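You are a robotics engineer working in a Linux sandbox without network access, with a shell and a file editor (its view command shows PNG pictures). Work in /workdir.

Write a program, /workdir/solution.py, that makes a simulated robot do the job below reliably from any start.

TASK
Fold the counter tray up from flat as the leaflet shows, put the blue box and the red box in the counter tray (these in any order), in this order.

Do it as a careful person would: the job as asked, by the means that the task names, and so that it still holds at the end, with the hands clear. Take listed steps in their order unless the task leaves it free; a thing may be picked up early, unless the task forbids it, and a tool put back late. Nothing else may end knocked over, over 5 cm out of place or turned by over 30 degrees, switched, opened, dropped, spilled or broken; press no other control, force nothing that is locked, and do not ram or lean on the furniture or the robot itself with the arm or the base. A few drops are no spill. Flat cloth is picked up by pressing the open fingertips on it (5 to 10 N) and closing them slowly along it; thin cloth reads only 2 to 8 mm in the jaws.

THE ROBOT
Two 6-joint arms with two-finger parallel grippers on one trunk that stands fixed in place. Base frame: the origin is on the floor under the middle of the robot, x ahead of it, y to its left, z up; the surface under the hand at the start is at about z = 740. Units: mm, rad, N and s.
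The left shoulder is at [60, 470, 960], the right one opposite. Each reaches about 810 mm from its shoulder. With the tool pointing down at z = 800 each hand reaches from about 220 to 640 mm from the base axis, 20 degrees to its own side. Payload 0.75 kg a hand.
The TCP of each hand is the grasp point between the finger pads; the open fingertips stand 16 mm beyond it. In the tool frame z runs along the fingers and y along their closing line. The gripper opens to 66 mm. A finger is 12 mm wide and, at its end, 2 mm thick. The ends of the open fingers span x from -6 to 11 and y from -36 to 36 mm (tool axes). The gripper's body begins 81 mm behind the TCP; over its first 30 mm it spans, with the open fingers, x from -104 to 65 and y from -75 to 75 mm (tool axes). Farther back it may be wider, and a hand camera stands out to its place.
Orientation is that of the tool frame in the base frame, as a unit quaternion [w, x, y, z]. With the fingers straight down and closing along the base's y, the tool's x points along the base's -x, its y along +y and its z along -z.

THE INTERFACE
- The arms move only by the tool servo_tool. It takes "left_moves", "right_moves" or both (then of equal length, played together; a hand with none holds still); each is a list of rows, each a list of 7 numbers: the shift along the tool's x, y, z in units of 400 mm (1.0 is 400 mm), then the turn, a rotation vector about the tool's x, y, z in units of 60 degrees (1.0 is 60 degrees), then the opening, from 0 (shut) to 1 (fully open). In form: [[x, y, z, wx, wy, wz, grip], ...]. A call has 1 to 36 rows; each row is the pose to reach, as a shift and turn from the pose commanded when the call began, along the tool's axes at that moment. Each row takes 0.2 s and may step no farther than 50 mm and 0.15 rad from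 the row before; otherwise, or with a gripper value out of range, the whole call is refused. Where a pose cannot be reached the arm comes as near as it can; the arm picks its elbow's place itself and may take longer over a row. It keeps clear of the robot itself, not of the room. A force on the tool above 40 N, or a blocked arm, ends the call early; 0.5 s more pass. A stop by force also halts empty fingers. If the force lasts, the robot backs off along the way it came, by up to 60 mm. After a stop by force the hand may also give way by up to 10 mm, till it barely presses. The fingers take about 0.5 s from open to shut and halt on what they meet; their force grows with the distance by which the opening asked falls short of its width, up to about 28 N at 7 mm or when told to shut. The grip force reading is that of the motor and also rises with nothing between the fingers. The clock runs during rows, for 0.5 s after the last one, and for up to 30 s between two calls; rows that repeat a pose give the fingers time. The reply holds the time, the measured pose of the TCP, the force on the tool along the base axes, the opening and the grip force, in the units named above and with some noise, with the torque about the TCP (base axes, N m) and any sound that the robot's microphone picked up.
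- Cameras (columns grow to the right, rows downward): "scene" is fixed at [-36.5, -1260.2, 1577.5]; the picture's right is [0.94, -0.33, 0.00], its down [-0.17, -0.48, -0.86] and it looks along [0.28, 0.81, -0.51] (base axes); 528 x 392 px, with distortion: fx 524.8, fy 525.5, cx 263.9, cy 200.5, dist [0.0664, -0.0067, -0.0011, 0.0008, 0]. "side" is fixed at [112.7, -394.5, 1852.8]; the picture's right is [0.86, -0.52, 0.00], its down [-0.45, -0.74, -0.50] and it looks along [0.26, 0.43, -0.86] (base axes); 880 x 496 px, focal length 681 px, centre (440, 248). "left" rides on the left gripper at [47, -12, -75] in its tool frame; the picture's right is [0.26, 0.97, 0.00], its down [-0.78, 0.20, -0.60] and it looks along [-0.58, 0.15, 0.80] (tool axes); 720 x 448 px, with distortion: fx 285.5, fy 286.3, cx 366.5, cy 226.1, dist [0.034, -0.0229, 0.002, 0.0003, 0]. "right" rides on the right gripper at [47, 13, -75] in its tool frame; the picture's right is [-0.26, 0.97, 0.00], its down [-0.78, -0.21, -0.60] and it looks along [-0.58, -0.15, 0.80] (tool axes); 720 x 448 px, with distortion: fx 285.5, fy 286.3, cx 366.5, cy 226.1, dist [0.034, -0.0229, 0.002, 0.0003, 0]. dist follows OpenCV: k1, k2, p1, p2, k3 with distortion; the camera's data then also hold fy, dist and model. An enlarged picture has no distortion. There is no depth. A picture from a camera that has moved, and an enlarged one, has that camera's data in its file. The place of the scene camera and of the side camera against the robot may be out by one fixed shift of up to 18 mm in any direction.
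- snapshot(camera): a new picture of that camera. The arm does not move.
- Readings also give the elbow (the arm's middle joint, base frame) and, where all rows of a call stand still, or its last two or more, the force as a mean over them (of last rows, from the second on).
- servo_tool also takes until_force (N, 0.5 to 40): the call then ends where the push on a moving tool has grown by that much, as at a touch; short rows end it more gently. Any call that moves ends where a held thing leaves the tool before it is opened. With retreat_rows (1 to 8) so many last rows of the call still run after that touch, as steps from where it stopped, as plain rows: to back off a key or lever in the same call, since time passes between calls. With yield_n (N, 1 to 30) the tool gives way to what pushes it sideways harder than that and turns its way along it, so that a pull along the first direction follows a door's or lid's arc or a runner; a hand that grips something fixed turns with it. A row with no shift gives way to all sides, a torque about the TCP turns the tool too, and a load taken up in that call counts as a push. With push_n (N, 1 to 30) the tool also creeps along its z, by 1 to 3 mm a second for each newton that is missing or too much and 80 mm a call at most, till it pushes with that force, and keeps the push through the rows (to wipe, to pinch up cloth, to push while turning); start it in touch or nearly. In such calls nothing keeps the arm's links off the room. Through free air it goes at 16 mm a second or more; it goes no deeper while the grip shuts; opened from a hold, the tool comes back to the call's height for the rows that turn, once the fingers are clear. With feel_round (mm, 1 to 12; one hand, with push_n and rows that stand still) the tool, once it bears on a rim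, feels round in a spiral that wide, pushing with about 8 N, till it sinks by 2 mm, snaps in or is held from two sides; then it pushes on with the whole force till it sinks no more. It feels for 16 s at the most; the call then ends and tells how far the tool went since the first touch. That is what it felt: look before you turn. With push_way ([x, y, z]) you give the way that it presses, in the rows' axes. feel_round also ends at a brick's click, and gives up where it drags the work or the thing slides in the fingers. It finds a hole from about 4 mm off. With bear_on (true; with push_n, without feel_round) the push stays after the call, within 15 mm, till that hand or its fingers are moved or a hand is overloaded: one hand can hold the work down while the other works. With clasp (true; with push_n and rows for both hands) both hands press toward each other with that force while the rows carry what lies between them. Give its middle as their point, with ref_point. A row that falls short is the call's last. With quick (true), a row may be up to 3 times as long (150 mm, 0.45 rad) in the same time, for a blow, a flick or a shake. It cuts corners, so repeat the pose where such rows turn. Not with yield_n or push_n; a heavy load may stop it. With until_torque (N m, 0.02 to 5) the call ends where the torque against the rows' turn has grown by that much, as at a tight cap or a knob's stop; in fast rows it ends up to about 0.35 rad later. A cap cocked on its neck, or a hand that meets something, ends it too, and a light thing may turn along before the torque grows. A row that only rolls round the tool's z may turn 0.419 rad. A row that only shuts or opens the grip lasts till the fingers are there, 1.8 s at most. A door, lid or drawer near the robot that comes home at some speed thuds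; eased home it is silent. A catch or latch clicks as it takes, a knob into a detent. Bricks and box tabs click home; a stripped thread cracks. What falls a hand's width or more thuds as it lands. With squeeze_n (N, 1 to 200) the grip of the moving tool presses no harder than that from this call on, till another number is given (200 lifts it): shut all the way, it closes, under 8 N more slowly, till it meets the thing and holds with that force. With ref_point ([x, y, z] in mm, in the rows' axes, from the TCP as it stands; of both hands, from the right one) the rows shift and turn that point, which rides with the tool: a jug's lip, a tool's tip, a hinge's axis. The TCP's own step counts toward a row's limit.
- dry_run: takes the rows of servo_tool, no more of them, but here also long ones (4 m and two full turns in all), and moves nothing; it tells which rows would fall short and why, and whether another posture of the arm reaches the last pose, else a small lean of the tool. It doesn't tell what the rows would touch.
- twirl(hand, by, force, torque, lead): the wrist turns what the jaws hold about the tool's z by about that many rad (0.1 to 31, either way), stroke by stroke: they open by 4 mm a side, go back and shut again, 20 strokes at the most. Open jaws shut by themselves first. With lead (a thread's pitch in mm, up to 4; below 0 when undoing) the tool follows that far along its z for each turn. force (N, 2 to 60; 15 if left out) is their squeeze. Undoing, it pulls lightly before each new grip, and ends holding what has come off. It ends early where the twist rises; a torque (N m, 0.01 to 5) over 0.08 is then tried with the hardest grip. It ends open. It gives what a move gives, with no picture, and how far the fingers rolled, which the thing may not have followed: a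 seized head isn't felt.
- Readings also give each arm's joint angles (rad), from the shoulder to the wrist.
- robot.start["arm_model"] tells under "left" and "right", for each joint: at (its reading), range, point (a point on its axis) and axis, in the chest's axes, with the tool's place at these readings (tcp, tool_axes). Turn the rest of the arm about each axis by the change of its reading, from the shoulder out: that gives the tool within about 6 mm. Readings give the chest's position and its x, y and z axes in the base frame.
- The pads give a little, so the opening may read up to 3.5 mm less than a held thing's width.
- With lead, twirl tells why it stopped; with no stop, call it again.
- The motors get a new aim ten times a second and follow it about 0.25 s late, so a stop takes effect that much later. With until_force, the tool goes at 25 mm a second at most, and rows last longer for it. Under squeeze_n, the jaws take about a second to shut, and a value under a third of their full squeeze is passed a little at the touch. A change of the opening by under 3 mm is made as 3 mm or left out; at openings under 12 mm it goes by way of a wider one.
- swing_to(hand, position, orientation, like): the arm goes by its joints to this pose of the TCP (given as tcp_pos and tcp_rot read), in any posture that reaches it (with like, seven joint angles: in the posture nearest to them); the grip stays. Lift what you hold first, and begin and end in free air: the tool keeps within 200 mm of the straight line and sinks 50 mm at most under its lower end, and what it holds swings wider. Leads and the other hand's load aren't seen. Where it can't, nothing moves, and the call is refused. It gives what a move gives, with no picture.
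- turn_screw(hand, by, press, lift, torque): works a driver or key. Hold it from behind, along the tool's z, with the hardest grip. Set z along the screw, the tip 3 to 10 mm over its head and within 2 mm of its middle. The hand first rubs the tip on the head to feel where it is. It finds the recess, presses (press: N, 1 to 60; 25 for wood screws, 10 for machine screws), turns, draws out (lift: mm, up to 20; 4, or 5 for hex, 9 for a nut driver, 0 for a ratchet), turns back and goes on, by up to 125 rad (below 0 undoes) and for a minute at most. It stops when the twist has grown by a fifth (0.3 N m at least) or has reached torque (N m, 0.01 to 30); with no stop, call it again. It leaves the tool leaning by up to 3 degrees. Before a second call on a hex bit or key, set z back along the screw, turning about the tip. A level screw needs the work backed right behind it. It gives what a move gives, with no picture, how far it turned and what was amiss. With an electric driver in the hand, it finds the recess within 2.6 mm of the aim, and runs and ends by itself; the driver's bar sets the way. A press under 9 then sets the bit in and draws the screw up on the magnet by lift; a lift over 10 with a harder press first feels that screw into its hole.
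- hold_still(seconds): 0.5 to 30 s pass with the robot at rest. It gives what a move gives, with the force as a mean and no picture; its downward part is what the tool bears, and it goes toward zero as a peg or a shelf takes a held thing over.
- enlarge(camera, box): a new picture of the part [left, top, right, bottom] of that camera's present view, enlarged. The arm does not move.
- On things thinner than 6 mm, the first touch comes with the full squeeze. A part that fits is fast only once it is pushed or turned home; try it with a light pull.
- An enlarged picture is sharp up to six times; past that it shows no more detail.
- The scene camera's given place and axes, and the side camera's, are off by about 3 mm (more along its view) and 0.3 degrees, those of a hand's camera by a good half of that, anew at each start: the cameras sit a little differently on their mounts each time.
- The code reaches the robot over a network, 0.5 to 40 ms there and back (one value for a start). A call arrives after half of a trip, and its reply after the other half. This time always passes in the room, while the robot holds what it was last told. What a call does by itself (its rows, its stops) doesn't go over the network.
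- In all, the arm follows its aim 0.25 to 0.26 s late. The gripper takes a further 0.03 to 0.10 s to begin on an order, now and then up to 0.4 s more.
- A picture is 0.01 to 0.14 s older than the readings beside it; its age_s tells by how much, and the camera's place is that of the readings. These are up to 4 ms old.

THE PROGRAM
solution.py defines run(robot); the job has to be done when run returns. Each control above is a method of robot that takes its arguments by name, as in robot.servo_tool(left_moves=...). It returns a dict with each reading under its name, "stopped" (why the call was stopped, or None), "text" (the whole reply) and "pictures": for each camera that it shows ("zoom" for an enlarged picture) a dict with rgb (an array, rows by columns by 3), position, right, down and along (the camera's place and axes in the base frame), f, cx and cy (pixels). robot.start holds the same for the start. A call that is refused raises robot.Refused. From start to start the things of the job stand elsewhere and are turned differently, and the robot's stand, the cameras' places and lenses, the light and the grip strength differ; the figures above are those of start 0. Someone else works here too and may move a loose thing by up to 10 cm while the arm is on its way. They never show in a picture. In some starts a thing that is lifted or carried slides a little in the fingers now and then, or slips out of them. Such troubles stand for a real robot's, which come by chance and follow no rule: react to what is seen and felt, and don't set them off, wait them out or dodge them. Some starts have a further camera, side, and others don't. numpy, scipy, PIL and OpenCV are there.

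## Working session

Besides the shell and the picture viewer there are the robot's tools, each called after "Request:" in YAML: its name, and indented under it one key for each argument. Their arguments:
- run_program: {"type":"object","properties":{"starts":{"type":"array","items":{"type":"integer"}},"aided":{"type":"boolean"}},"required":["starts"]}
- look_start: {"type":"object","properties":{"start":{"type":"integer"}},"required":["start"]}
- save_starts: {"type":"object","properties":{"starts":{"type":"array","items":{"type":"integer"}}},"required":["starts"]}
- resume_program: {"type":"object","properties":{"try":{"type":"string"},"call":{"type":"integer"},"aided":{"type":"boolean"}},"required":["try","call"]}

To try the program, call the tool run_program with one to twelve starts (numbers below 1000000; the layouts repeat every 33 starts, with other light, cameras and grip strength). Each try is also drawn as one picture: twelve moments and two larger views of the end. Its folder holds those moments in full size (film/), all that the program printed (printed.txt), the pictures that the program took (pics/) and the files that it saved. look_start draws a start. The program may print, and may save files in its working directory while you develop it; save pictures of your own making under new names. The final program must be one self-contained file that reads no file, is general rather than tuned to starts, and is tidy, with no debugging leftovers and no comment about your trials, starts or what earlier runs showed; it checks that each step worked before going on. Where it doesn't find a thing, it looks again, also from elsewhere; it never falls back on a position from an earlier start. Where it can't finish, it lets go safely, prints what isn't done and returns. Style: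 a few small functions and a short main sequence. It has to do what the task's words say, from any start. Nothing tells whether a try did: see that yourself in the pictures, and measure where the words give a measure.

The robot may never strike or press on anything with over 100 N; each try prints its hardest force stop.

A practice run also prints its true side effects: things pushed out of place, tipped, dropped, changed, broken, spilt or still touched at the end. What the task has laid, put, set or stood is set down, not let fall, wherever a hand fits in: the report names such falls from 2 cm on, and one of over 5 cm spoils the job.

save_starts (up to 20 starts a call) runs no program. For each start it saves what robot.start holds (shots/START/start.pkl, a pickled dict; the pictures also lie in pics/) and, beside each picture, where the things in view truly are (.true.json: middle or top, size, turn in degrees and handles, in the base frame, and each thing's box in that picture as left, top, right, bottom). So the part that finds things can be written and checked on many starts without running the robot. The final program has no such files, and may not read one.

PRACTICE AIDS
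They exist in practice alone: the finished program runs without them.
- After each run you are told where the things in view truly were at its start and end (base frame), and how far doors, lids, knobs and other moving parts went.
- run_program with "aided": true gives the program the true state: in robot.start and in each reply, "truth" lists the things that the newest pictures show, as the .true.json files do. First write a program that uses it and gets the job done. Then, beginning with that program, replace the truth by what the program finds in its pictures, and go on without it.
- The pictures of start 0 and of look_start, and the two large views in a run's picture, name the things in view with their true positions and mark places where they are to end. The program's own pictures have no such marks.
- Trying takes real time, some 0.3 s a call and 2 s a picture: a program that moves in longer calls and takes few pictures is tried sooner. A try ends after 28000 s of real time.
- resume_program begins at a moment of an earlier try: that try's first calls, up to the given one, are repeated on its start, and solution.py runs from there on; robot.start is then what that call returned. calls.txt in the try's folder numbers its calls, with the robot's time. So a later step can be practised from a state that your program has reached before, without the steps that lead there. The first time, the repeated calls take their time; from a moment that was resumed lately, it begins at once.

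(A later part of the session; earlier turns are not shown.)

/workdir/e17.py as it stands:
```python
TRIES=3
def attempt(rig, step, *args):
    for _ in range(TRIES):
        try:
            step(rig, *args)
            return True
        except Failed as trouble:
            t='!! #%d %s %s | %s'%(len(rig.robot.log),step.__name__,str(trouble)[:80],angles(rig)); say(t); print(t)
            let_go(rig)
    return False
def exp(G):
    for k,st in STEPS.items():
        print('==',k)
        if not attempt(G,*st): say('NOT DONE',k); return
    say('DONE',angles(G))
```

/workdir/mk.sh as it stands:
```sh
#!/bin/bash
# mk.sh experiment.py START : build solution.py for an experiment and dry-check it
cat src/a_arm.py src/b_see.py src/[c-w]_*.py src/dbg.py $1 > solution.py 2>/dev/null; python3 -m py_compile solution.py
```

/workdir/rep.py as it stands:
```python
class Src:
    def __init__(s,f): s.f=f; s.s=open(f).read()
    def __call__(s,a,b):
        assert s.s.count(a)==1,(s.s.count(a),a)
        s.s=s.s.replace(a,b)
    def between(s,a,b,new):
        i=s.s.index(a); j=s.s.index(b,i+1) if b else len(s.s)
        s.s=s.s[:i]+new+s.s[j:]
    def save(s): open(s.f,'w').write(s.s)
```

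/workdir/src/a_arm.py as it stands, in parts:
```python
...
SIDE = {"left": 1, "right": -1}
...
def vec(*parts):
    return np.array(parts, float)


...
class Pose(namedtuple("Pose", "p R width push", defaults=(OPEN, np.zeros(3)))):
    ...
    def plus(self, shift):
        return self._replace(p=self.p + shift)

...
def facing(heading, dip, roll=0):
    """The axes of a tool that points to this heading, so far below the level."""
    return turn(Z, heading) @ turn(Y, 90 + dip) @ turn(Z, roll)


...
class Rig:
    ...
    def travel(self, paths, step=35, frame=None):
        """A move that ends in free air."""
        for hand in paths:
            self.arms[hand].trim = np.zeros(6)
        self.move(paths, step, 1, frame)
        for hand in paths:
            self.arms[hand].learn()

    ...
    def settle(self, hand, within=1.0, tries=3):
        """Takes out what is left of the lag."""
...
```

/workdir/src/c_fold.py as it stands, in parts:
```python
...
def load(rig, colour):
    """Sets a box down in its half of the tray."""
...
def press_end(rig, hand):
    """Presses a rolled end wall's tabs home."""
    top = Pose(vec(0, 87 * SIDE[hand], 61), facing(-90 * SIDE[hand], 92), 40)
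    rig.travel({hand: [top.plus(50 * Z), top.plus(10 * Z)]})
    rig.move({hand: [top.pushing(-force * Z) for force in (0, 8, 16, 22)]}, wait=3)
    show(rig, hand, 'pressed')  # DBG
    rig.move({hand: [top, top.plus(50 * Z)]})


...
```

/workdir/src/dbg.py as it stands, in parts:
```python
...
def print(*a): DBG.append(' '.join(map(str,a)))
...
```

Request:
run_program:
  starts: [12,13,14,16,19,20]
  aided: true

```text
start 12: the program ran to its end; ended at 616 s after 291 calls; force stops 0; side effects: none; picture: runs/054_start12/film.png
truly, at the start (base frame, mm): counter tray middle [418.0, 82.0, 741.0], turned -136.0 degrees; blue box middle [425.0, 295.0, 761.0], turned -10.0 degrees; counter tray inside top [420.0, 79.0, 743.0], turned -136.0 degrees; red box middle [369.0, -266.0, 761.0], turned -115.0 degrees; counter tray right back ear middle [397.0, -64.0, 741.0], turned to 0.0 degrees (shut 90.0, open 0.0); counter tray right wall top middle [307.0, -23.0, 741.0], turned to 0.0 degrees (shut 90.0, open 0.0); counter tray right inner wall middle [284.0, -45.0, 741.0], turned to 0.0 degrees (shut 90.0, open 0.0); counter tray right outer wall middle [331.0, 0.0, 741.0], turned to 0.0 degrees (shut 90.0, open 0.0); counter tray left front ear middle [438.0, 229.0, 741.0], turned to 0.0 degrees (shut 90.0, open 0.0); counter tray right front ear middle [270.0, 69.0, 741.0], turned to 0.0 degrees (shut 90.0, open 0.0); counter tray back wall middle [482.0, 15.0, 741.0], turned to 0.0 degrees (shut 90.0, open 0.0); counter tray left inner wall middle [551.0, 209.0, 741.0], turned to 0.0 degrees (shut 90.0, open 0.0); counter tray left wall top middle [528.0, 187.0, 741.0], turned to 0.0 degrees (shut 90.0, open 0.0); counter tray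 left outer wall middle [505.0, 165.0, 741.0], turned to 0.0 degrees (shut 90.0, open 0.0); counter tray front wall middle [353.0, 150.0, 741.0], turned to 0.0 degrees (shut 90.0, open 0.0); counter tray left back ear middle [565.0, 96.0, 741.0], turned to 0.0 degrees (shut 90.0, open 0.0)
truly, at the end (base frame, mm): counter tray middle [392.0, 16.0, 741.0], turned -92.0 degrees; blue box middle [392.0, 49.0, 764.0], turned -2.0 degrees; counter tray inside top [396.0, 16.0, 743.0], turned -92.0 degrees; red box middle [389.0, -19.0, 764.0], turned 177.0 degrees; counter tray right wall top middle [388.0, -72.0, 799.0], turned to 91.2 degrees (shut 90.0, open 0.0); counter tray left wall top middle [395.0, 103.0, 799.0], turned to 91.5 degrees (shut 90.0, open 0.0); counter tray right outer wall middle [388.0, -75.0, 771.0], turned to 89.5 degrees (shut 90.0, open 0.0); counter tray left outer wall middle [395.0, 107.0, 771.0], turned to 89.5 degrees (shut 90.0, open 0.0); counter tray right inner wall middle [388.0, -68.0, 771.0], turned to 88.1 degrees (shut 90.0, open 0.0); counter tray left inner wall middle [395.0, 99.0, 771.0], turned to 87.8 degrees (shut 90.0, open 0.0); counter tray right back ear middle [423.0, -73.0, 769.0], turned to 89.6 degrees (shut 90.0, open 0.0); counter tray left front ear middle [360.0, 105.0, 769.0], turned to 89.6 degrees (shut 90.0, open 0.0); counter tray right front ear middle [353.0, -71.0, 769.0], turned to 89.6 degrees (shut 90.0, open 0.0); counter tray left back ear middle [430.0, 102.0, 769.0], turned to 89.6 degrees (shut 90.0, open 0.0); counter tray back wall middle [455.0, 13.0, 771.0], turned to 90.5 degrees (shut 90.0, open 0.0); counter tray front wall middle [328.0, 18.0, 771.0], turned to 90.3 degrees (shut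 90.0, open 0.0)
truly, parts that move: counter tray right back ear turns from 90 (shut) to 0 (open) degrees: 0 at the start, -14.8 to 172 on the way, 89.6 at the end; counter tray right wall top turns from 90 (shut) to 0 (open) degrees: 0 at the start, 0 to 99.6 on the way, 91.2 at the end; counter tray right inner wall turns from 90 (shut) to 0 (open) degrees: 0 at the start, 0 to 109.2 on the way, 88.1 at the end; counter tray right outer wall turns from 90 (shut) to 0 (open) degrees: 0 at the start, 0 to 90.4 on the way, 89.5 at the end; counter tray left front ear turns from 90 (shut) to 0 (open) degrees: 0 at the start, -33 to 172 on the way, 89.6 at the end; counter tray right front ear turns from 90 (shut) to 0 (open) degrees: 0 at the start, -33 to 172 on the way, 89.6 at the end; counter tray back wall turns from 90 (shut) to 0 (open) degrees: 0 at the start, 0 to 141.8 on the way, 90.5 at the end; counter tray left inner wall turns from 90 (shut) to 0 (open) degrees: 0 at the start, 0 to 109.2 on the way, 87.8 at the end
DONE N90 F90 L[90,90|90,92,88] R[90,90|90,91,88] @-4,-1,1 -2 t0

start 13: the program ran to its end; ended at 598 s after 282 calls; force stops 0; side effects: none; picture: runs/054_start13/film.png
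truly, at the start (base frame, mm): counter tray middle [451.0, 4.0, 741.0], turned -77.0 degrees; blue box middle [276.0, 392.0, 761.0], turned -19.0 degrees; counter tray inside top [455.0, 5.0, 743.0], turned -77.0 degrees; red box middle [354.0, -208.0, 761.0], turned 110.0 degrees; counter tray right front ear middle [387.0, -129.0, 741.0], turned to 0.0 degrees (shut 90.0, open 0.0); counter tray right outer wall middle [478.0, -113.0, 741.0], turned to 0.0 degrees (shut 90.0, open 0.0); counter tray right wall top middle [485.0, -145.0, 741.0], turned to 0.0 degrees (shut 90.0, open 0.0); counter tray right inner wall middle [492.0, -176.0, 741.0], turned to 0.0 degrees (shut 90.0, open 0.0); counter tray front wall middle [360.0, -16.0, 741.0], turned to 0.0 degrees (shut 90.0, open 0.0); counter tray right back ear middle [566.0, -89.0, 741.0], turned to 0.0 degrees (shut 90.0, open 0.0); counter tray back wall middle [542.0, 24.0, 741.0], turned to 0.0 degrees (shut 90.0, open 0.0); counter tray left inner wall middle [411.0, 184.0, 741.0], turned to 0.0 degrees (shut 90.0, open 0.0); counter tray left wall top middle [418.0, 153.0, 741.0], turned to 0.0 degrees (shut 90.0, open 0.0); counter tray left front ear middle [336.0, 97.0, 741.0], turned to 0.0 degrees (shut 90.0, open 0.0); counter tray left outer wall middle [425.0, 121.0, 741.0], turned to 0.0 degrees (shut 90.0, open 0.0); counter tray left back ear middle [515.0, 137.0, 741.0], turned to 0.0 degrees (shut 90.0, open 0.0)
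truly, at the end (base frame, mm): counter tray middle [389.0, 17.0, 741.0], turned -88.0 degrees; blue box middle [387.0, 55.0, 764.0], turned 2.0 degrees; counter tray inside top [393.0, 17.0, 743.0], turned -88.0 degrees; red box middle [394.0, -21.0, 764.0], turned 2.0 degrees; counter tray right wall top middle [392.0, -71.0, 800.0], turned to 85.1 degrees (shut 90.0, open 0.0); counter tray left wall top middle [386.0, 104.0, 799.0], turned to 92.1 degrees (shut 90.0, open 0.0); counter tray right outer wall middle [392.0, -74.0, 771.0], turned to 89.5 degrees (shut 90.0, open 0.0); counter tray left outer wall middle [385.0, 108.0, 771.0], turned to 89.5 degrees (shut 90.0, open 0.0); counter tray right inner wall middle [392.0, -67.0, 771.0], turned to 94.2 degrees (shut 90.0, open 0.0); counter tray left inner wall middle [386.0, 100.0, 771.0], turned to 87.1 degrees (shut 90.0, open 0.0); counter tray right front ear middle [357.0, -72.0, 769.0], turned to 89.6 degrees (shut 90.0, open 0.0); counter tray left back ear middle [421.0, 105.0, 769.0], turned to 89.6 degrees (shut 90.0, open 0.0); counter tray right back ear middle [428.0, -70.0, 769.0], turned to 89.6 degrees (shut 90.0, open 0.0); counter tray left front ear middle [350.0, 103.0, 769.0], turned to 89.6 degrees (shut 90.0, open 0.0); counter tray front wall middle [325.0, 14.0, 771.0], turned to 90.1 degrees (shut 90.0, open 0.0); counter tray back wall middle [453.0, 19.0, 771.0], turned to 90.5 degrees (shut 90.0, open 0.0)
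truly, parts that move: counter tray right front ear turns from 90 (shut) to 0 (open) degrees: 0 at the start, -36.8 to 172 on the way, 89.6 at the end; counter tray right outer wall turns from 90 (shut) to 0 (open) degrees: 0 at the start, -0.1 to 90.4 on the way, 89.5 at the end; counter tray right wall top turns from 90 (shut) to 0 (open) degrees: 0 at the start, 0 to 98.5 on the way, 85.1 at the end; counter tray right inner wall turns from 90 (shut) to 0 (open) degrees: 0 at the start, 0 to 109.5 on the way, 94.2 at the end; counter tray front wall turns from 90 (shut) to 0 (open) degrees: 0 at the start, 0 to 148.8 on the way, 90.1 at the end; counter tray right back ear turns from 90 (shut) to 0 (open) degrees: 0 at the start, -20.4 to 172 on the way, 89.6 at the end; counter tray back wall turns from 90 (shut) to 0 (open) degrees: 0 at the start, 0 to 143.6 on the way, 90.5 at the end; counter tray left inner wall turns from 90 (shut) to 0 (open) degrees: 0 at the start, 0 to 109.3 on the way, 87.1 at the end
DONE N90 F90 L[90,90|90,92,87] R[90,90|90,85,94] @3,0,1 2 t0

start 14: the program ran to its end; ended at 572 s after 260 calls; force stops 0; side effects: none; picture: runs/054_start14/film.png
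truly, at the start (base frame, mm): counter tray middle [480.0, 129.0, 741.0], turned -97.0 degrees; blue box middle [433.0, 442.0, 761.0], turned -161.0 degrees; counter tray inside top [484.0, 129.0, 743.0], turned -97.0 degrees; red box middle [540.0, -268.0, 761.0], turned 170.0 degrees; counter tray right front ear middle [375.0, 25.0, 741.0], turned to 0.0 degrees (shut 90.0, open 0.0); counter tray right inner wall middle [458.0, -54.0, 741.0], turned to 0.0 degrees (shut 90.0, open 0.0); counter tray right wall top middle [462.0, -22.0, 741.0], turned to 0.0 degrees (shut 90.0, open 0.0); counter tray right outer wall middle [466.0, 10.0, 741.0], turned to 0.0 degrees (shut 90.0, open 0.0); counter tray left front ear middle [402.0, 255.0, 741.0], turned to 0.0 degrees (shut 90.0, open 0.0); counter tray front wall middle [387.0, 140.0, 741.0], turned to 0.0 degrees (shut 90.0, open 0.0); counter tray left outer wall middle [494.0, 248.0, 741.0], turned to 0.0 degrees (shut 90.0, open 0.0); counter tray left wall top middle [498.0, 280.0, 741.0], turned to 0.0 degrees (shut 90.0, open 0.0); counter tray right back ear middle [557.0, 3.0, 741.0], turned to 0.0 degrees (shut 90.0, open 0.0); counter tray left inner wall middle [501.0, 312.0, 741.0], turned to 0.0 degrees (shut 90.0, open 0.0); counter tray left back ear middle [584.0, 234.0, 741.0], turned to 0.0 degrees (shut 90.0, open 0.0); counter tray back wall middle [572.0, 118.0, 741.0], turned to -0.0 degrees (shut 90.0, open 0.0)
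truly, at the end (base frame, mm): counter tray middle [399.0, 6.0, 741.0], turned -89.0 degrees; blue box middle [397.0, 40.0, 764.0], turned -178.0 degrees; red box middle [403.0, -30.0, 764.0], turned -179.0 degrees; counter tray left wall top middle [397.0, 94.0, 799.0], turned to 92.0 degrees (shut 90.0, open 0.0); counter tray right wall top middle [401.0, -81.0, 799.0], turned to 90.8 degrees (shut 90.0, open 0.0); counter tray left outer wall middle [397.0, 97.0, 771.0], turned to 89.5 degrees (shut 90.0, open 0.0); counter tray right outer wall middle [401.0, -85.0, 771.0], turned to 89.5 degrees (shut 90.0, open 0.0); counter tray left inner wall middle [398.0, 90.0, 771.0], turned to 87.3 degrees (shut 90.0, open 0.0); counter tray right inner wall middle [400.0, -78.0, 771.0], turned to 88.5 degrees (shut 90.0, open 0.0); counter tray left back ear middle [433.0, 94.0, 769.0], turned to 89.6 degrees (shut 90.0, open 0.0); counter tray right front ear middle [365.0, -82.0, 769.0], turned to 89.6 degrees (shut 90.0, open 0.0); counter tray left front ear middle [362.0, 93.0, 769.0], turned to 89.6 degrees (shut 90.0, open 0.0); counter tray right back ear middle [436.0, -81.0, 769.0], turned to 89.6 degrees (shut 90.0, open 0.0); counter tray back wall middle [463.0, 7.0, 771.0], turned to 90.6 degrees (shut 90.0, open 0.0); counter tray front wall middle [335.0, 5.0, 771.0], turned to 89.9 degrees (shut 90.0, open 0.0); long slit sleeve middle [407.0, -460.0, 786.0], turned -115.0 degrees
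truly, parts that move: counter tray right front ear turns from 90 (shut) to 0 (open) degrees: 0 at the start, -37.8 to 172 on the way, 89.6 at the end; counter tray right inner wall turns from 90 (shut) to 0 (open) degrees: 0 at the start, 0 to 109.2 on the way, 88.5 at the end; counter tray right wall top turns from 90 (shut) to 0 (open) degrees: 0 at the start, 0 to 99.6 on the way, 90.8 at the end; counter tray right outer wall turns from 90 (shut) to 0 (open) degrees: 0 at the start, 0 to 90.5 on the way, 89.5 at the end; counter tray left front ear turns from 90 (shut) to 0 (open) degrees: 0 at the start, -37.8 to 172 on the way, 89.6 at the end; counter tray front wall turns from 90 (shut) to 0 (open) degrees: 0 at the start, 0 to 149.1 on the way, 89.9 at the end; counter tray left outer wall turns from 90 (shut) to 0 (open) degrees: 0 at the start, 0 to 90.4 on the way, 89.5 at the end; counter tray left wall top turns from 90 (shut) to 0 (open) degrees: 0 at the start, 0 to 99 on the way, 92 at the end
DONE N90 F91 L[90,90|90,92,87] R[90,90|90,91,88] @-3,-4,1 1 t0

start 16: the program ran to its end; ended at 581 s after 270 calls; force stops 0; side effects: none; picture: runs/054_start16/film.png
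truly, at the start (base frame, mm): counter tray middle [422.0, 142.0, 741.0], turned -100.0 degrees; blue box middle [613.0, 374.0, 761.0], turned -96.0 degrees; counter tray inside top [426.0, 141.0, 743.0], turned -100.0 degrees; red box middle [383.0, -259.0, 761.0], turned -78.0 degrees; counter tray right front ear middle [312.0, 43.0, 741.0], turned to 0.0 degrees (shut 90.0, open 0.0); counter tray right inner wall middle [392.0, -40.0, 741.0], turned to 0.0 degrees (shut 90.0, open 0.0); counter tray left front ear middle [351.0, 272.0, 741.0], turned to 0.0 degrees (shut 90.0, open 0.0); counter tray right wall top middle [397.0, -8.0, 741.0], turned to 0.0 degrees (shut 90.0, open 0.0); counter tray front wall middle [330.0, 158.0, 741.0], turned to 0.0 degrees (shut 90.0, open 0.0); counter tray left outer wall middle [442.0, 261.0, 741.0], turned to 0.0 degrees (shut 90.0, open 0.0); counter tray right outer wall middle [402.0, 24.0, 741.0], turned to 0.0 degrees (shut 90.0, open 0.0); counter tray left wall top middle [447.0, 292.0, 741.0], turned to 0.0 degrees (shut 90.0, open 0.0); counter tray left inner wall middle [452.0, 324.0, 741.0], turned to 0.0 degrees (shut 90.0, open 0.0); counter tray left back ear middle [532.0, 241.0, 741.0], turned to 0.0 degrees (shut 90.0, open 0.0); counter tray back wall middle [514.0, 127.0, 741.0], turned to 0.0 degrees (shut 90.0, open 0.0); counter tray right back ear middle [493.0, 13.0, 741.0], turned to 0.0 degrees (shut 90.0, open 0.0)
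truly, at the end (base frame, mm): counter tray middle [386.0, 18.0, 741.0], turned -88.0 degrees; blue box middle [384.0, 54.0, 764.0], turned 3.0 degrees; red box middle [388.0, -20.0, 764.0], turned -179.0 degrees; counter tray left wall top middle [384.0, 105.0, 799.0], turned to 90.1 degrees (shut 90.0, open 0.0); counter tray right wall top middle [389.0, -70.0, 799.0], turned to 92.1 degrees (shut 90.0, open 0.0); counter tray left outer wall middle [383.0, 109.0, 771.0], turned to 89.5 degrees (shut 90.0, open 0.0); counter tray left inner wall middle [384.0, 101.0, 771.0], turned to 89.2 degrees (shut 90.0, open 0.0); counter tray right outer wall middle [389.0, -73.0, 771.0], turned to 89.5 degrees (shut 90.0, open 0.0); counter tray left back ear middle [419.0, 106.0, 769.0], turned to 89.6 degrees (shut 90.0, open 0.0); counter tray right inner wall middle [389.0, -66.0, 771.0], turned to 87.2 degrees (shut 90.0, open 0.0); counter tray left front ear middle [348.0, 104.0, 769.0], turned to 89.6 degrees (shut 90.0, open 0.0); counter tray right front ear middle [354.0, -71.0, 769.0], turned to 89.6 degrees (shut 90.0, open 0.0); counter tray right back ear middle [424.0, -69.0, 769.0], turned to 89.6 degrees (shut 90.0, open 0.0); counter tray back wall middle [450.0, 20.0, 771.0], turned to 90.6 degrees (shut 90.0, open 0.0); counter tray front wall middle [323.0, 16.0, 771.0], turned to 90.5 degrees (shut 90.0, open 0.0); long slit sleeve middle [407.0, -510.0, 786.0], turned -115.0 degrees
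truly, parts that move: counter tray right front ear turns from 90 (shut) to 0 (open) degrees: 0 at the start, -27.9 to 172 on the way, 89.6 at the end; counter tray right inner wall turns from 90 (shut) to 0 (open) degrees: 0 at the start, 0 to 109.6 on the way, 87.2 at the end; counter tray left front ear turns from 90 (shut) to 0 (open) degrees: 0 at the start, -27.9 to 172 on the way, 89.6 at the end; counter tray right wall top turns from 90 (shut) to 0 (open) degrees: 0 at the start, 0 to 99.4 on the way, 92.1 at the end; counter tray front wall turns from 90 (shut) to 0 (open) degrees: 0 at the start, 0 to 146.5 on the way, 90.5 at the end; counter tray left outer wall turns from 90 (shut) to 0 (open) degrees: 0 at the start, 0 to 90.5 on the way, 89.5 at the end; counter tray right outer wall turns from 90 (shut) to 0 (open) degrees: 0 at the start, 0 to 90.4 on the way, 89.5 at the end; counter tray left wall top turns from 90 (shut) to 0 (open) degrees: 0 at the start, 0 to 98.8 on the way, 90.1 at the end
DONE N90 F91 L[90,90|90,90,89] R[90,90|90,92,87] @-3,-1,1 2 t0

start 19: the program ran to its end; ended at 640 s after 301 calls; force stops 0; side effects: none; picture: runs/054_start19/film.png
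truly, at the start (base frame, mm): counter tray middle [516.0, 163.0, 741.0], turned -114.0 degrees; blue box middle [518.0, 437.0, 761.0], turned -79.0 degrees; counter tray inside top [520.0, 161.0, 743.0], turned -114.0 degrees; red box middle [401.0, -163.0, 761.0], turned 52.0 degrees; counter tray right inner wall middle [440.0, -5.0, 741.0], turned to 0.0 degrees (shut 90.0, open 0.0); counter tray right front ear middle [385.0, 95.0, 741.0], turned to 0.0 degrees (shut 90.0, open 0.0); counter tray right wall top middle [453.0, 24.0, 741.0], turned to 0.0 degrees (shut 90.0, open 0.0); counter tray left front ear middle [481.0, 306.0, 741.0], turned to 0.0 degrees (shut 90.0, open 0.0); counter tray right outer wall middle [467.0, 54.0, 741.0], turned to 0.0 degrees (shut 90.0, open 0.0); counter tray front wall middle [431.0, 201.0, 741.0], turned to 0.0 degrees (shut 90.0, open 0.0); counter tray left outer wall middle [566.0, 272.0, 741.0], turned to 0.0 degrees (shut 90.0, open 0.0); counter tray left wall top middle [579.0, 302.0, 741.0], turned to 0.0 degrees (shut 90.0, open 0.0); counter tray left inner wall middle [592.0, 331.0, 741.0], turned to 0.0 degrees (shut 90.0, open 0.0); counter tray right back ear middle [552.0, 19.0, 741.0], turned to 0.0 degrees (shut 90.0, open 0.0); counter tray left back ear middle [648.0, 231.0, 741.0], turned to 0.0 degrees (shut 90.0, open 0.0); counter tray back wall middle [601.0, 124.0, 741.0], turned to 0.0 degrees (shut 90.0, open 0.0)
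truly, at the end (base frame, mm): counter tray middle [397.0, 13.0, 741.0], turned -90.0 degrees; blue box middle [397.0, 49.0, 764.0], turned 0.0 degrees; red box middle [398.0, -23.0, 764.0], turned 0.0 degrees; counter tray left wall top middle [397.0, 101.0, 799.0], turned to 91.5 degrees (shut 90.0, open 0.0); counter tray right wall top middle [397.0, -74.0, 800.0], turned to 87.9 degrees (shut 90.0, open 0.0); counter tray left outer wall middle [397.0, 104.0, 771.0], turned to 89.5 degrees (shut 90.0, open 0.0); counter tray right outer wall middle [397.0, -78.0, 771.0], turned to 89.5 degrees (shut 90.0, open 0.0); counter tray left inner wall middle [397.0, 97.0, 771.0], turned to 87.8 degrees (shut 90.0, open 0.0); counter tray right inner wall middle [397.0, -71.0, 771.0], turned to 91.4 degrees (shut 90.0, open 0.0); counter tray left back ear middle [432.0, 101.0, 769.0], turned to 89.6 degrees (shut 90.0, open 0.0); counter tray right front ear middle [362.0, -74.0, 769.0], turned to 89.6 degrees (shut 90.0, open 0.0); counter tray left front ear middle [362.0, 101.0, 769.0], turned to 89.6 degrees (shut 90.0, open 0.0); counter tray right back ear middle [432.0, -74.0, 769.0], turned to 89.6 degrees (shut 90.0, open 0.0); counter tray back wall middle [461.0, 13.0, 771.0], turned to 90.5 degrees (shut 90.0, open 0.0); counter tray front wall middle [333.0, 13.0, 771.0], turned to 90.4 degrees (shut 90.0, open 0.0); long slit sleeve middle [401.0, -510.0, 786.0], turned -80.0 degrees
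truly, parts that move: counter tray right inner wall turns from 90 (shut) to 0 (open) degrees: 0 at the start, 0 to 105.7 on the way, 91.4 at the end; counter tray right front ear turns from 90 (shut) to 0 (open) degrees: 0 at the start, -32.2 to 172 on the way, 89.6 at the end; counter tray right wall top turns from 90 (shut) to 0 (open) degrees: 0 at the start, 0 to 98.6 on the way, 87.9 at the end; counter tray left front ear turns from 90 (shut) to 0 (open) degrees: 0 at the start, -32.2 to 172 on the way, 89.6 at the end; counter tray right outer wall turns from 90 (shut) to 0 (open) degrees: 0 at the start, -0.3 to 90.4 on the way, 89.5 at the end; counter tray front wall turns from 90 (shut) to 0 (open) degrees: 0 at the start, 0 to 147.8 on the way, 90.4 at the end; counter tray left outer wall turns from 90 (shut) to 0 (open) degrees: 0 at the start, 0 to 90.5 on the way, 89.5 at the end; counter tray left wall top turns from 90 (shut) to 0 (open) degrees: 0 at the start, -0.1 to 99.5 on the way, 91.5 at the end
DONE N90 F90 L[90,90|90,92,88] R[90,90|90,88,91] @0,-6,1 0 t0

start 20: the program ran to its end; ended at 592 s after 275 calls; force stops 0; side effects: none; picture: runs/054_start20/film.png
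truly, at the start (base frame, mm): counter tray middle [416.0, 170.0, 741.0], turned 112.0 degrees; blue box middle [398.0, 446.0, 761.0], turned -45.0 degrees; counter tray inside top [412.0, 169.0, 743.0], turned 112.0 degrees; red box middle [381.0, -185.0, 761.0], turned -154.0 degrees; counter tray left back ear middle [373.0, 29.0, 741.0], turned to 0.0 degrees (shut 90.0, open 0.0); counter tray back wall middle [329.0, 136.0, 741.0], turned to 0.0 degrees (shut 90.0, open 0.0); counter tray right wall top middle [359.0, 312.0, 741.0], turned to 0.0 degrees (shut 90.0, open 0.0); counter tray right outer wall middle [371.0, 282.0, 741.0], turned to 0.0 degrees (shut 90.0, open 0.0); counter tray left outer wall middle [460.0, 59.0, 741.0], turned to 0.0 degrees (shut 90.0, open 0.0); counter tray right inner wall middle [348.0, 341.0, 741.0], turned to 0.0 degrees (shut 90.0, open 0.0); counter tray right front ear middle [458.0, 312.0, 741.0], turned to 0.0 degrees (shut 90.0, open 0.0); counter tray left wall top middle [472.0, 29.0, 741.0], turned to 0.0 degrees (shut 90.0, open 0.0); counter tray left inner wall middle [484.0, -1.0, 741.0], turned to 0.0 degrees (shut 90.0, open 0.0); counter tray right back ear middle [288.0, 244.0, 741.0], turned to 0.0 degrees (shut 90.0, open 0.0); counter tray front wall middle [502.0, 205.0, 741.0], turned to 0.0 degrees (shut 90.0, open 0.0); counter tray left front ear middle [544.0, 97.0, 741.0], turned to 0.0 degrees (shut 90.0, open 0.0)
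truly, at the end (base frame, mm): counter tray middle [382.0, 9.0, 741.0], turned 89.0 degrees; blue box middle [384.0, 45.0, 764.0], turned -1.0 degrees; red box middle [382.0, -26.0, 764.0], turned 178.0 degrees; counter tray right wall top middle [384.0, 97.0, 799.0], turned to 91.5 degrees (shut 90.0, open 0.0); counter tray left wall top middle [381.0, -78.0, 799.0], turned to 92.0 degrees (shut 90.0, open 0.0); counter tray right outer wall middle [384.0, 100.0, 771.0], turned to 89.5 degrees (shut 90.0, open 0.0); counter tray left outer wall middle [381.0, -82.0, 771.0], turned to 89.5 degrees (shut 90.0, open 0.0); counter tray right inner wall middle [384.0, 93.0, 771.0], turned to 87.8 degrees (shut 90.0, open 0.0); counter tray left inner wall middle [381.0, -74.0, 771.0], turned to 87.2 degrees (shut 90.0, open 0.0); counter tray right back ear middle [348.0, 98.0, 769.0], turned to 89.6 degrees (shut 90.0, open 0.0); counter tray left front ear middle [416.0, -79.0, 769.0], turned to 89.6 degrees (shut 90.0, open 0.0); counter tray right front ear middle [419.0, 96.0, 769.0], turned to 89.6 degrees (shut 90.0, open 0.0); counter tray left back ear middle [345.0, -78.0, 769.0], turned to 89.6 degrees (shut 90.0, open 0.0); counter tray back wall middle [318.0, 11.0, 771.0], turned to 89.5 degrees (shut 90.0, open 0.0); counter tray front wall middle [446.0, 8.0, 771.0], turned to 90.7 degrees (shut 90.0, open 0.0); long slit sleeve middle [357.0, -510.0, 786.0], turned -115.0 degrees
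truly, parts that move: counter tray left back ear turns from 90 (shut) to 0 (open) degrees: 0 at the start, -39.3 to 172 on the way, 89.6 at the end; counter tray back wall turns from 90 (shut) to 0 (open) degrees: 0 at the start, 0 to 149.4 on the way, 89.5 at the end; counter tray right wall top turns from 90 (shut) to 0 (open) degrees: 0 at the start, 0 to 98.2 on the way, 91.5 at the end; counter tray right outer wall turns from 90 (shut) to 0 (open) degrees: 0 at the start, 0 to 90.6 on the way, 89.5 at the end; counter tray left outer wall turns from 90 (shut) to 0 (open) degrees: 0 at the start, 0 to 90.5 on the way, 89.5 at the end; counter tray right inner wall turns from 90 (shut) to 0 (open) degrees: 0 at the start, 0 to 109 on the way, 87.8 at the end; counter tray right front ear turns from 90 (shut) to 0 (open) degrees: 0 at the start, -18.1 to 172 on the way, 89.6 at the end; counter tray left wall top turns from 90 (shut) to 0 (open) degrees: 0 at the start, 0 to 99.5 on the way, 92 at the end
DONE N90 F91 L[90,90|90,92,88] R[90,90|90,92,87] @-3,-3,1 -1 t0
```

```bash
cd /workdir; cp src/c_fold.py c_fold_v6.py; cat > lg8.py <<'E'
import glob,sys,re
rows=[]
for run in sys.argv[1:]:
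  for d in sorted(glob.glob('runs/%s*'%run)):
    for x in open(d+'/dbg.txt'):
        if x.startswith('pressed'):
            w=x.split(); e=re.search(w[1].upper()+r'\[.*?\|(.*?)\]',x)[1]
            rows.append((int(e.split(',')[1]),d[5:].replace('start',''),w[1],w[2],w[4],'err',w[7],'F',w[9]))
rows.sort()
for r in rows[:7]+rows[-4:]: print(*r)
print([r[0] for r in rows])
E
python3 lg8.py 05; grep -E "^(roll|rock) r" runs/054_start13/dbg.txt | sed 's/N.*R\[/R[/'; grep -B1 "^pressed r" runs/054_start1[39]/dbg.txt | cut -c1-100
```

```text
85 054_13 r 19,-88,60 -21,-88,60 err -1,-3,-1 F -6,-7,25
88 054_19 r 23,-88,62 -17,-88,62 err 3,-3,1 F 3,1,29
90 050_17 l -21,86,61 19,86,61 err -1,0,0 F -5,6,24
90 051_0 l -19,85,61 21,85,61 err 1,0,0 F -2,2,27
91 051_3 r 21,-85,62 -18,-85,61 err 1,0,1 F 2,1,28
91 052_6 l -20,85,59 20,85,59 err 0,0,-1 F 0,2,26
91 054_14 r 19,-85,60 -21,-85,60 err -1,0,-1 F 2,2,27
93 053_9 r 20,-84,60 -20,-84,60 err 0,1,-1 F 0,-2,24
93 054_19 l -21,86,60 20,86,60 err 0,1,-1 F 0,-1,27
93 054_20 r 21,-85,61 -19,-85,61 err 1,1,0 F 5,4,28
94 051_18 r 20,-84,61 -20,-84,61 err 0,1,0 F 8,8,32
[85, 88, 90, 90, 91, 91, 91, 91, 92, 92, 92, 92, 92, 92, 92, 92, 92, 92, 92, 92, 92, 92, 92, 92, 92, 92, 92, 92, 92, 92, 92, 93, 93, 93, 93, 93, 93, 93, 93, 93, 93, 94]
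roll r 0,-92,27 / 0,-68,30 w23.4 err 0,0,-1 F -3,-4,5 R[90,90|89,98,57] @4,-1,1 2 t0
rock r -1,-94,9 / -1,-80,7 w14.6 err -2,-2,-5 F -9,-12,2 R[90,90|90,80,99] @3,-3,2 2 t0
runs/054_start13/dbg.txt-#225 m0.006  -2.6 1.4 -0.3 wa++2 to--20 in--84
runs/054_start13/dbg.txt:pressed r 19,-88,60 / -21,-88,60 w39.8 err -1,-3,-1 F -6,-7,25 N90 F90 L[90
--
runs/054_start19/dbg.txt-#242 m0.005  -0.7 5.3 0.9 to-+9 in--8 wa-+2
runs/054_start19/dbg.txt:pressed r 23,-88,62 / -17,-88,62 w40.0 err 3,-3,1 F 3,1,29 N90 F90 L[90,90|
```

```bash
cd /workdir && cat > lg9.py <<'E'
import pickle,glob,sys,numpy as np
from scipy.spatial.transform import Rotation as Ro
for run in sys.argv[1:]:
  for d in sorted(glob.glob('runs/%s*'%run)):
    l=pickle.load(open(d+'/log.pkl','rb')); o=''; first={}
    for i,e in enumerate(l):
        r=e[1]
        if 'left_tcp_pos' not in r: continue
        if 'thud' in r['text']: o+=' #%d THUD'%(i+1)
        for t in r.get('truth',[]):
            n=t['name']
            if n not in('blue box','red box'): continue
            c=np.array(t['centre']); h=min(('left','right'),key=lambda h:np.linalg.norm(r[h+'_tcp_pos']-c))
            rel=Ro.from_quat(np.roll(r[h+'_tcp_rot'],-1)).inv().apply(c-r[h+'_tcp_pos'])
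            if np.linalg.norm(rel)<40 and r[h+'_gripper_width']<54:
                first.setdefault(n,[]).append((rel,t['tilt'],i+1))
            elif n in first:
                a=first.pop(n); dd=max(a,key=lambda x:np.linalg.norm(x[0]-a[0][0])+x[1])
                if np.linalg.norm(dd[0]-a[0][0])+dd[1]>2.5: o+=' #%d %s %s t%d'%(dd[2],n[0],np.round(dd[0]-a[0][0]),dd[1])
    if o: print(d[5:],o)
E
python3 lg9.py 049 05; python3 - <<'E'
from rep import Src
rep=Src('src/c_fold.py')
rep('''vec(0, 87 * SIDE[hand], 61), facing(-90 * SIDE[hand], 92), 40)
    rig.travel({hand: [top.plus(50 * Z), top.plus(10 * Z)]})
''','''vec(0, 86 * SIDE[hand], 61), facing(-90 * SIDE[hand], 91), 40)
    rig.travel({hand: [top.plus(50 * Z), top.plus(10 * Z)]})
    rig.settle(hand)
''')
rep.save()
E
./mk.sh e17.py
```

```text
049_start15  #20 b [ 1. -3. -1.] t1 #31 r [0. 2. 0.] t1 #272 b [-6.  4.  3.] t1 #293 r [-3. -3. -2.] t1
050_start17  #20 r [-4. -0.  0.] t1 #229 b [ 4. -2. -1.] t1 #265 r [-2. -4. -0.] t1
050_start22  #23 r [-1.  3. -0.] t3 #248 b [ 1. -5.  1.] t0 #281 r [-3. -2.  0.] t1
050_start3  #19 b [-1.  3.  0.] t1 #39 r [-1. -7. -1.] t2
051_start0  #236 b [-0. -4.  1.] t1 #264 r [-1.  1.  2.] t1
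051_start1  #238 b [-0.  5. -1.] t1
051_start18  #254 b [ 2.  1. -2.] t1 #284 r [-2.  1.  1.] t1
051_start3  #20 b [-1.  3.  0.] t1 #38 r [-2. -7. -3.] t3 #268 b [-1.  5. -0.] t0 #291 r [ 6.  7. -1.] t1
052_start2  #21 r [-2.  0.  0.] t1 #244 b [-2.  3.  2.] t0 #272 r [-2.  1.  2.] t1
052_start4  #21 b [-2.  2.  0.] t1 #255 b [-0. -5.  3.] t1 #285 r [ 1. -1. -1.] t1
052_start5  #41 r [-1. -2. -0.] t1 #252 b [ 1. -4.  4.] t1 #276 r [ 4.  3. -2.] t1
052_start6  #20 b [ 0. -2.  1.] t1 #238 b [-4.  7. -0.] t1 #264 r [ 2.  0. -1.] t1
052_start7  #21 r [-5. -3.  1.] t0
052_start8  #20 r [-5. -2.  1.] t1 #238 b [ 0. -7.  3.] t1 #264 r [ 4.  3. -0.] t1
053_start10  #35 r [ 1. -1.  0.] t1 #289 r [ 2.  0. -3.] t1
053_start11  #21 b [ 1. -2.  0.] t1 #36 r [-1. -2. -1.] t1 #280 b [-1.  3.  1.] t1 #305 r [-2. -2. -0.] t1
053_start7  #21 r [-4. -4.  1.] t0 #232 b [-2. -5.  3.] t1 #255 r [ 5.  3. -2.] t1
053_start9  #34 r [0. 2. 0.] t1 #275 b [ 4. -1. -4.] t0 #306 r [-4. -1.  0.] t1
054_start12  #20 b [ 0.  2. -1.] t1 #253 b [-0. -3.  1.] t1 #280 r [0. 2. 2.] t1
054_start13  #20 r [-1. -1.  1.] t1 #247 b [-1.  2. -0.] t1 #275 r [-3. -4. -1.] t1
054_start14  #222 b [-3. -2.  3.] t1
054_start16  #20 r [3. 2. 0.] t0 #233 b [-1.  3. -0.] t1 #257 r [ 4.  1. -2.] t2
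054_start19  #20 r [ 1. -1.  1.] t1 #262 b [-3.  6.  0.] t1 #292 r [ 3.  2. -2.] t1
054_start20  #241 b [ 3. -5. -1.] t1 #265 r [ 1. -2. -2.] t1
```

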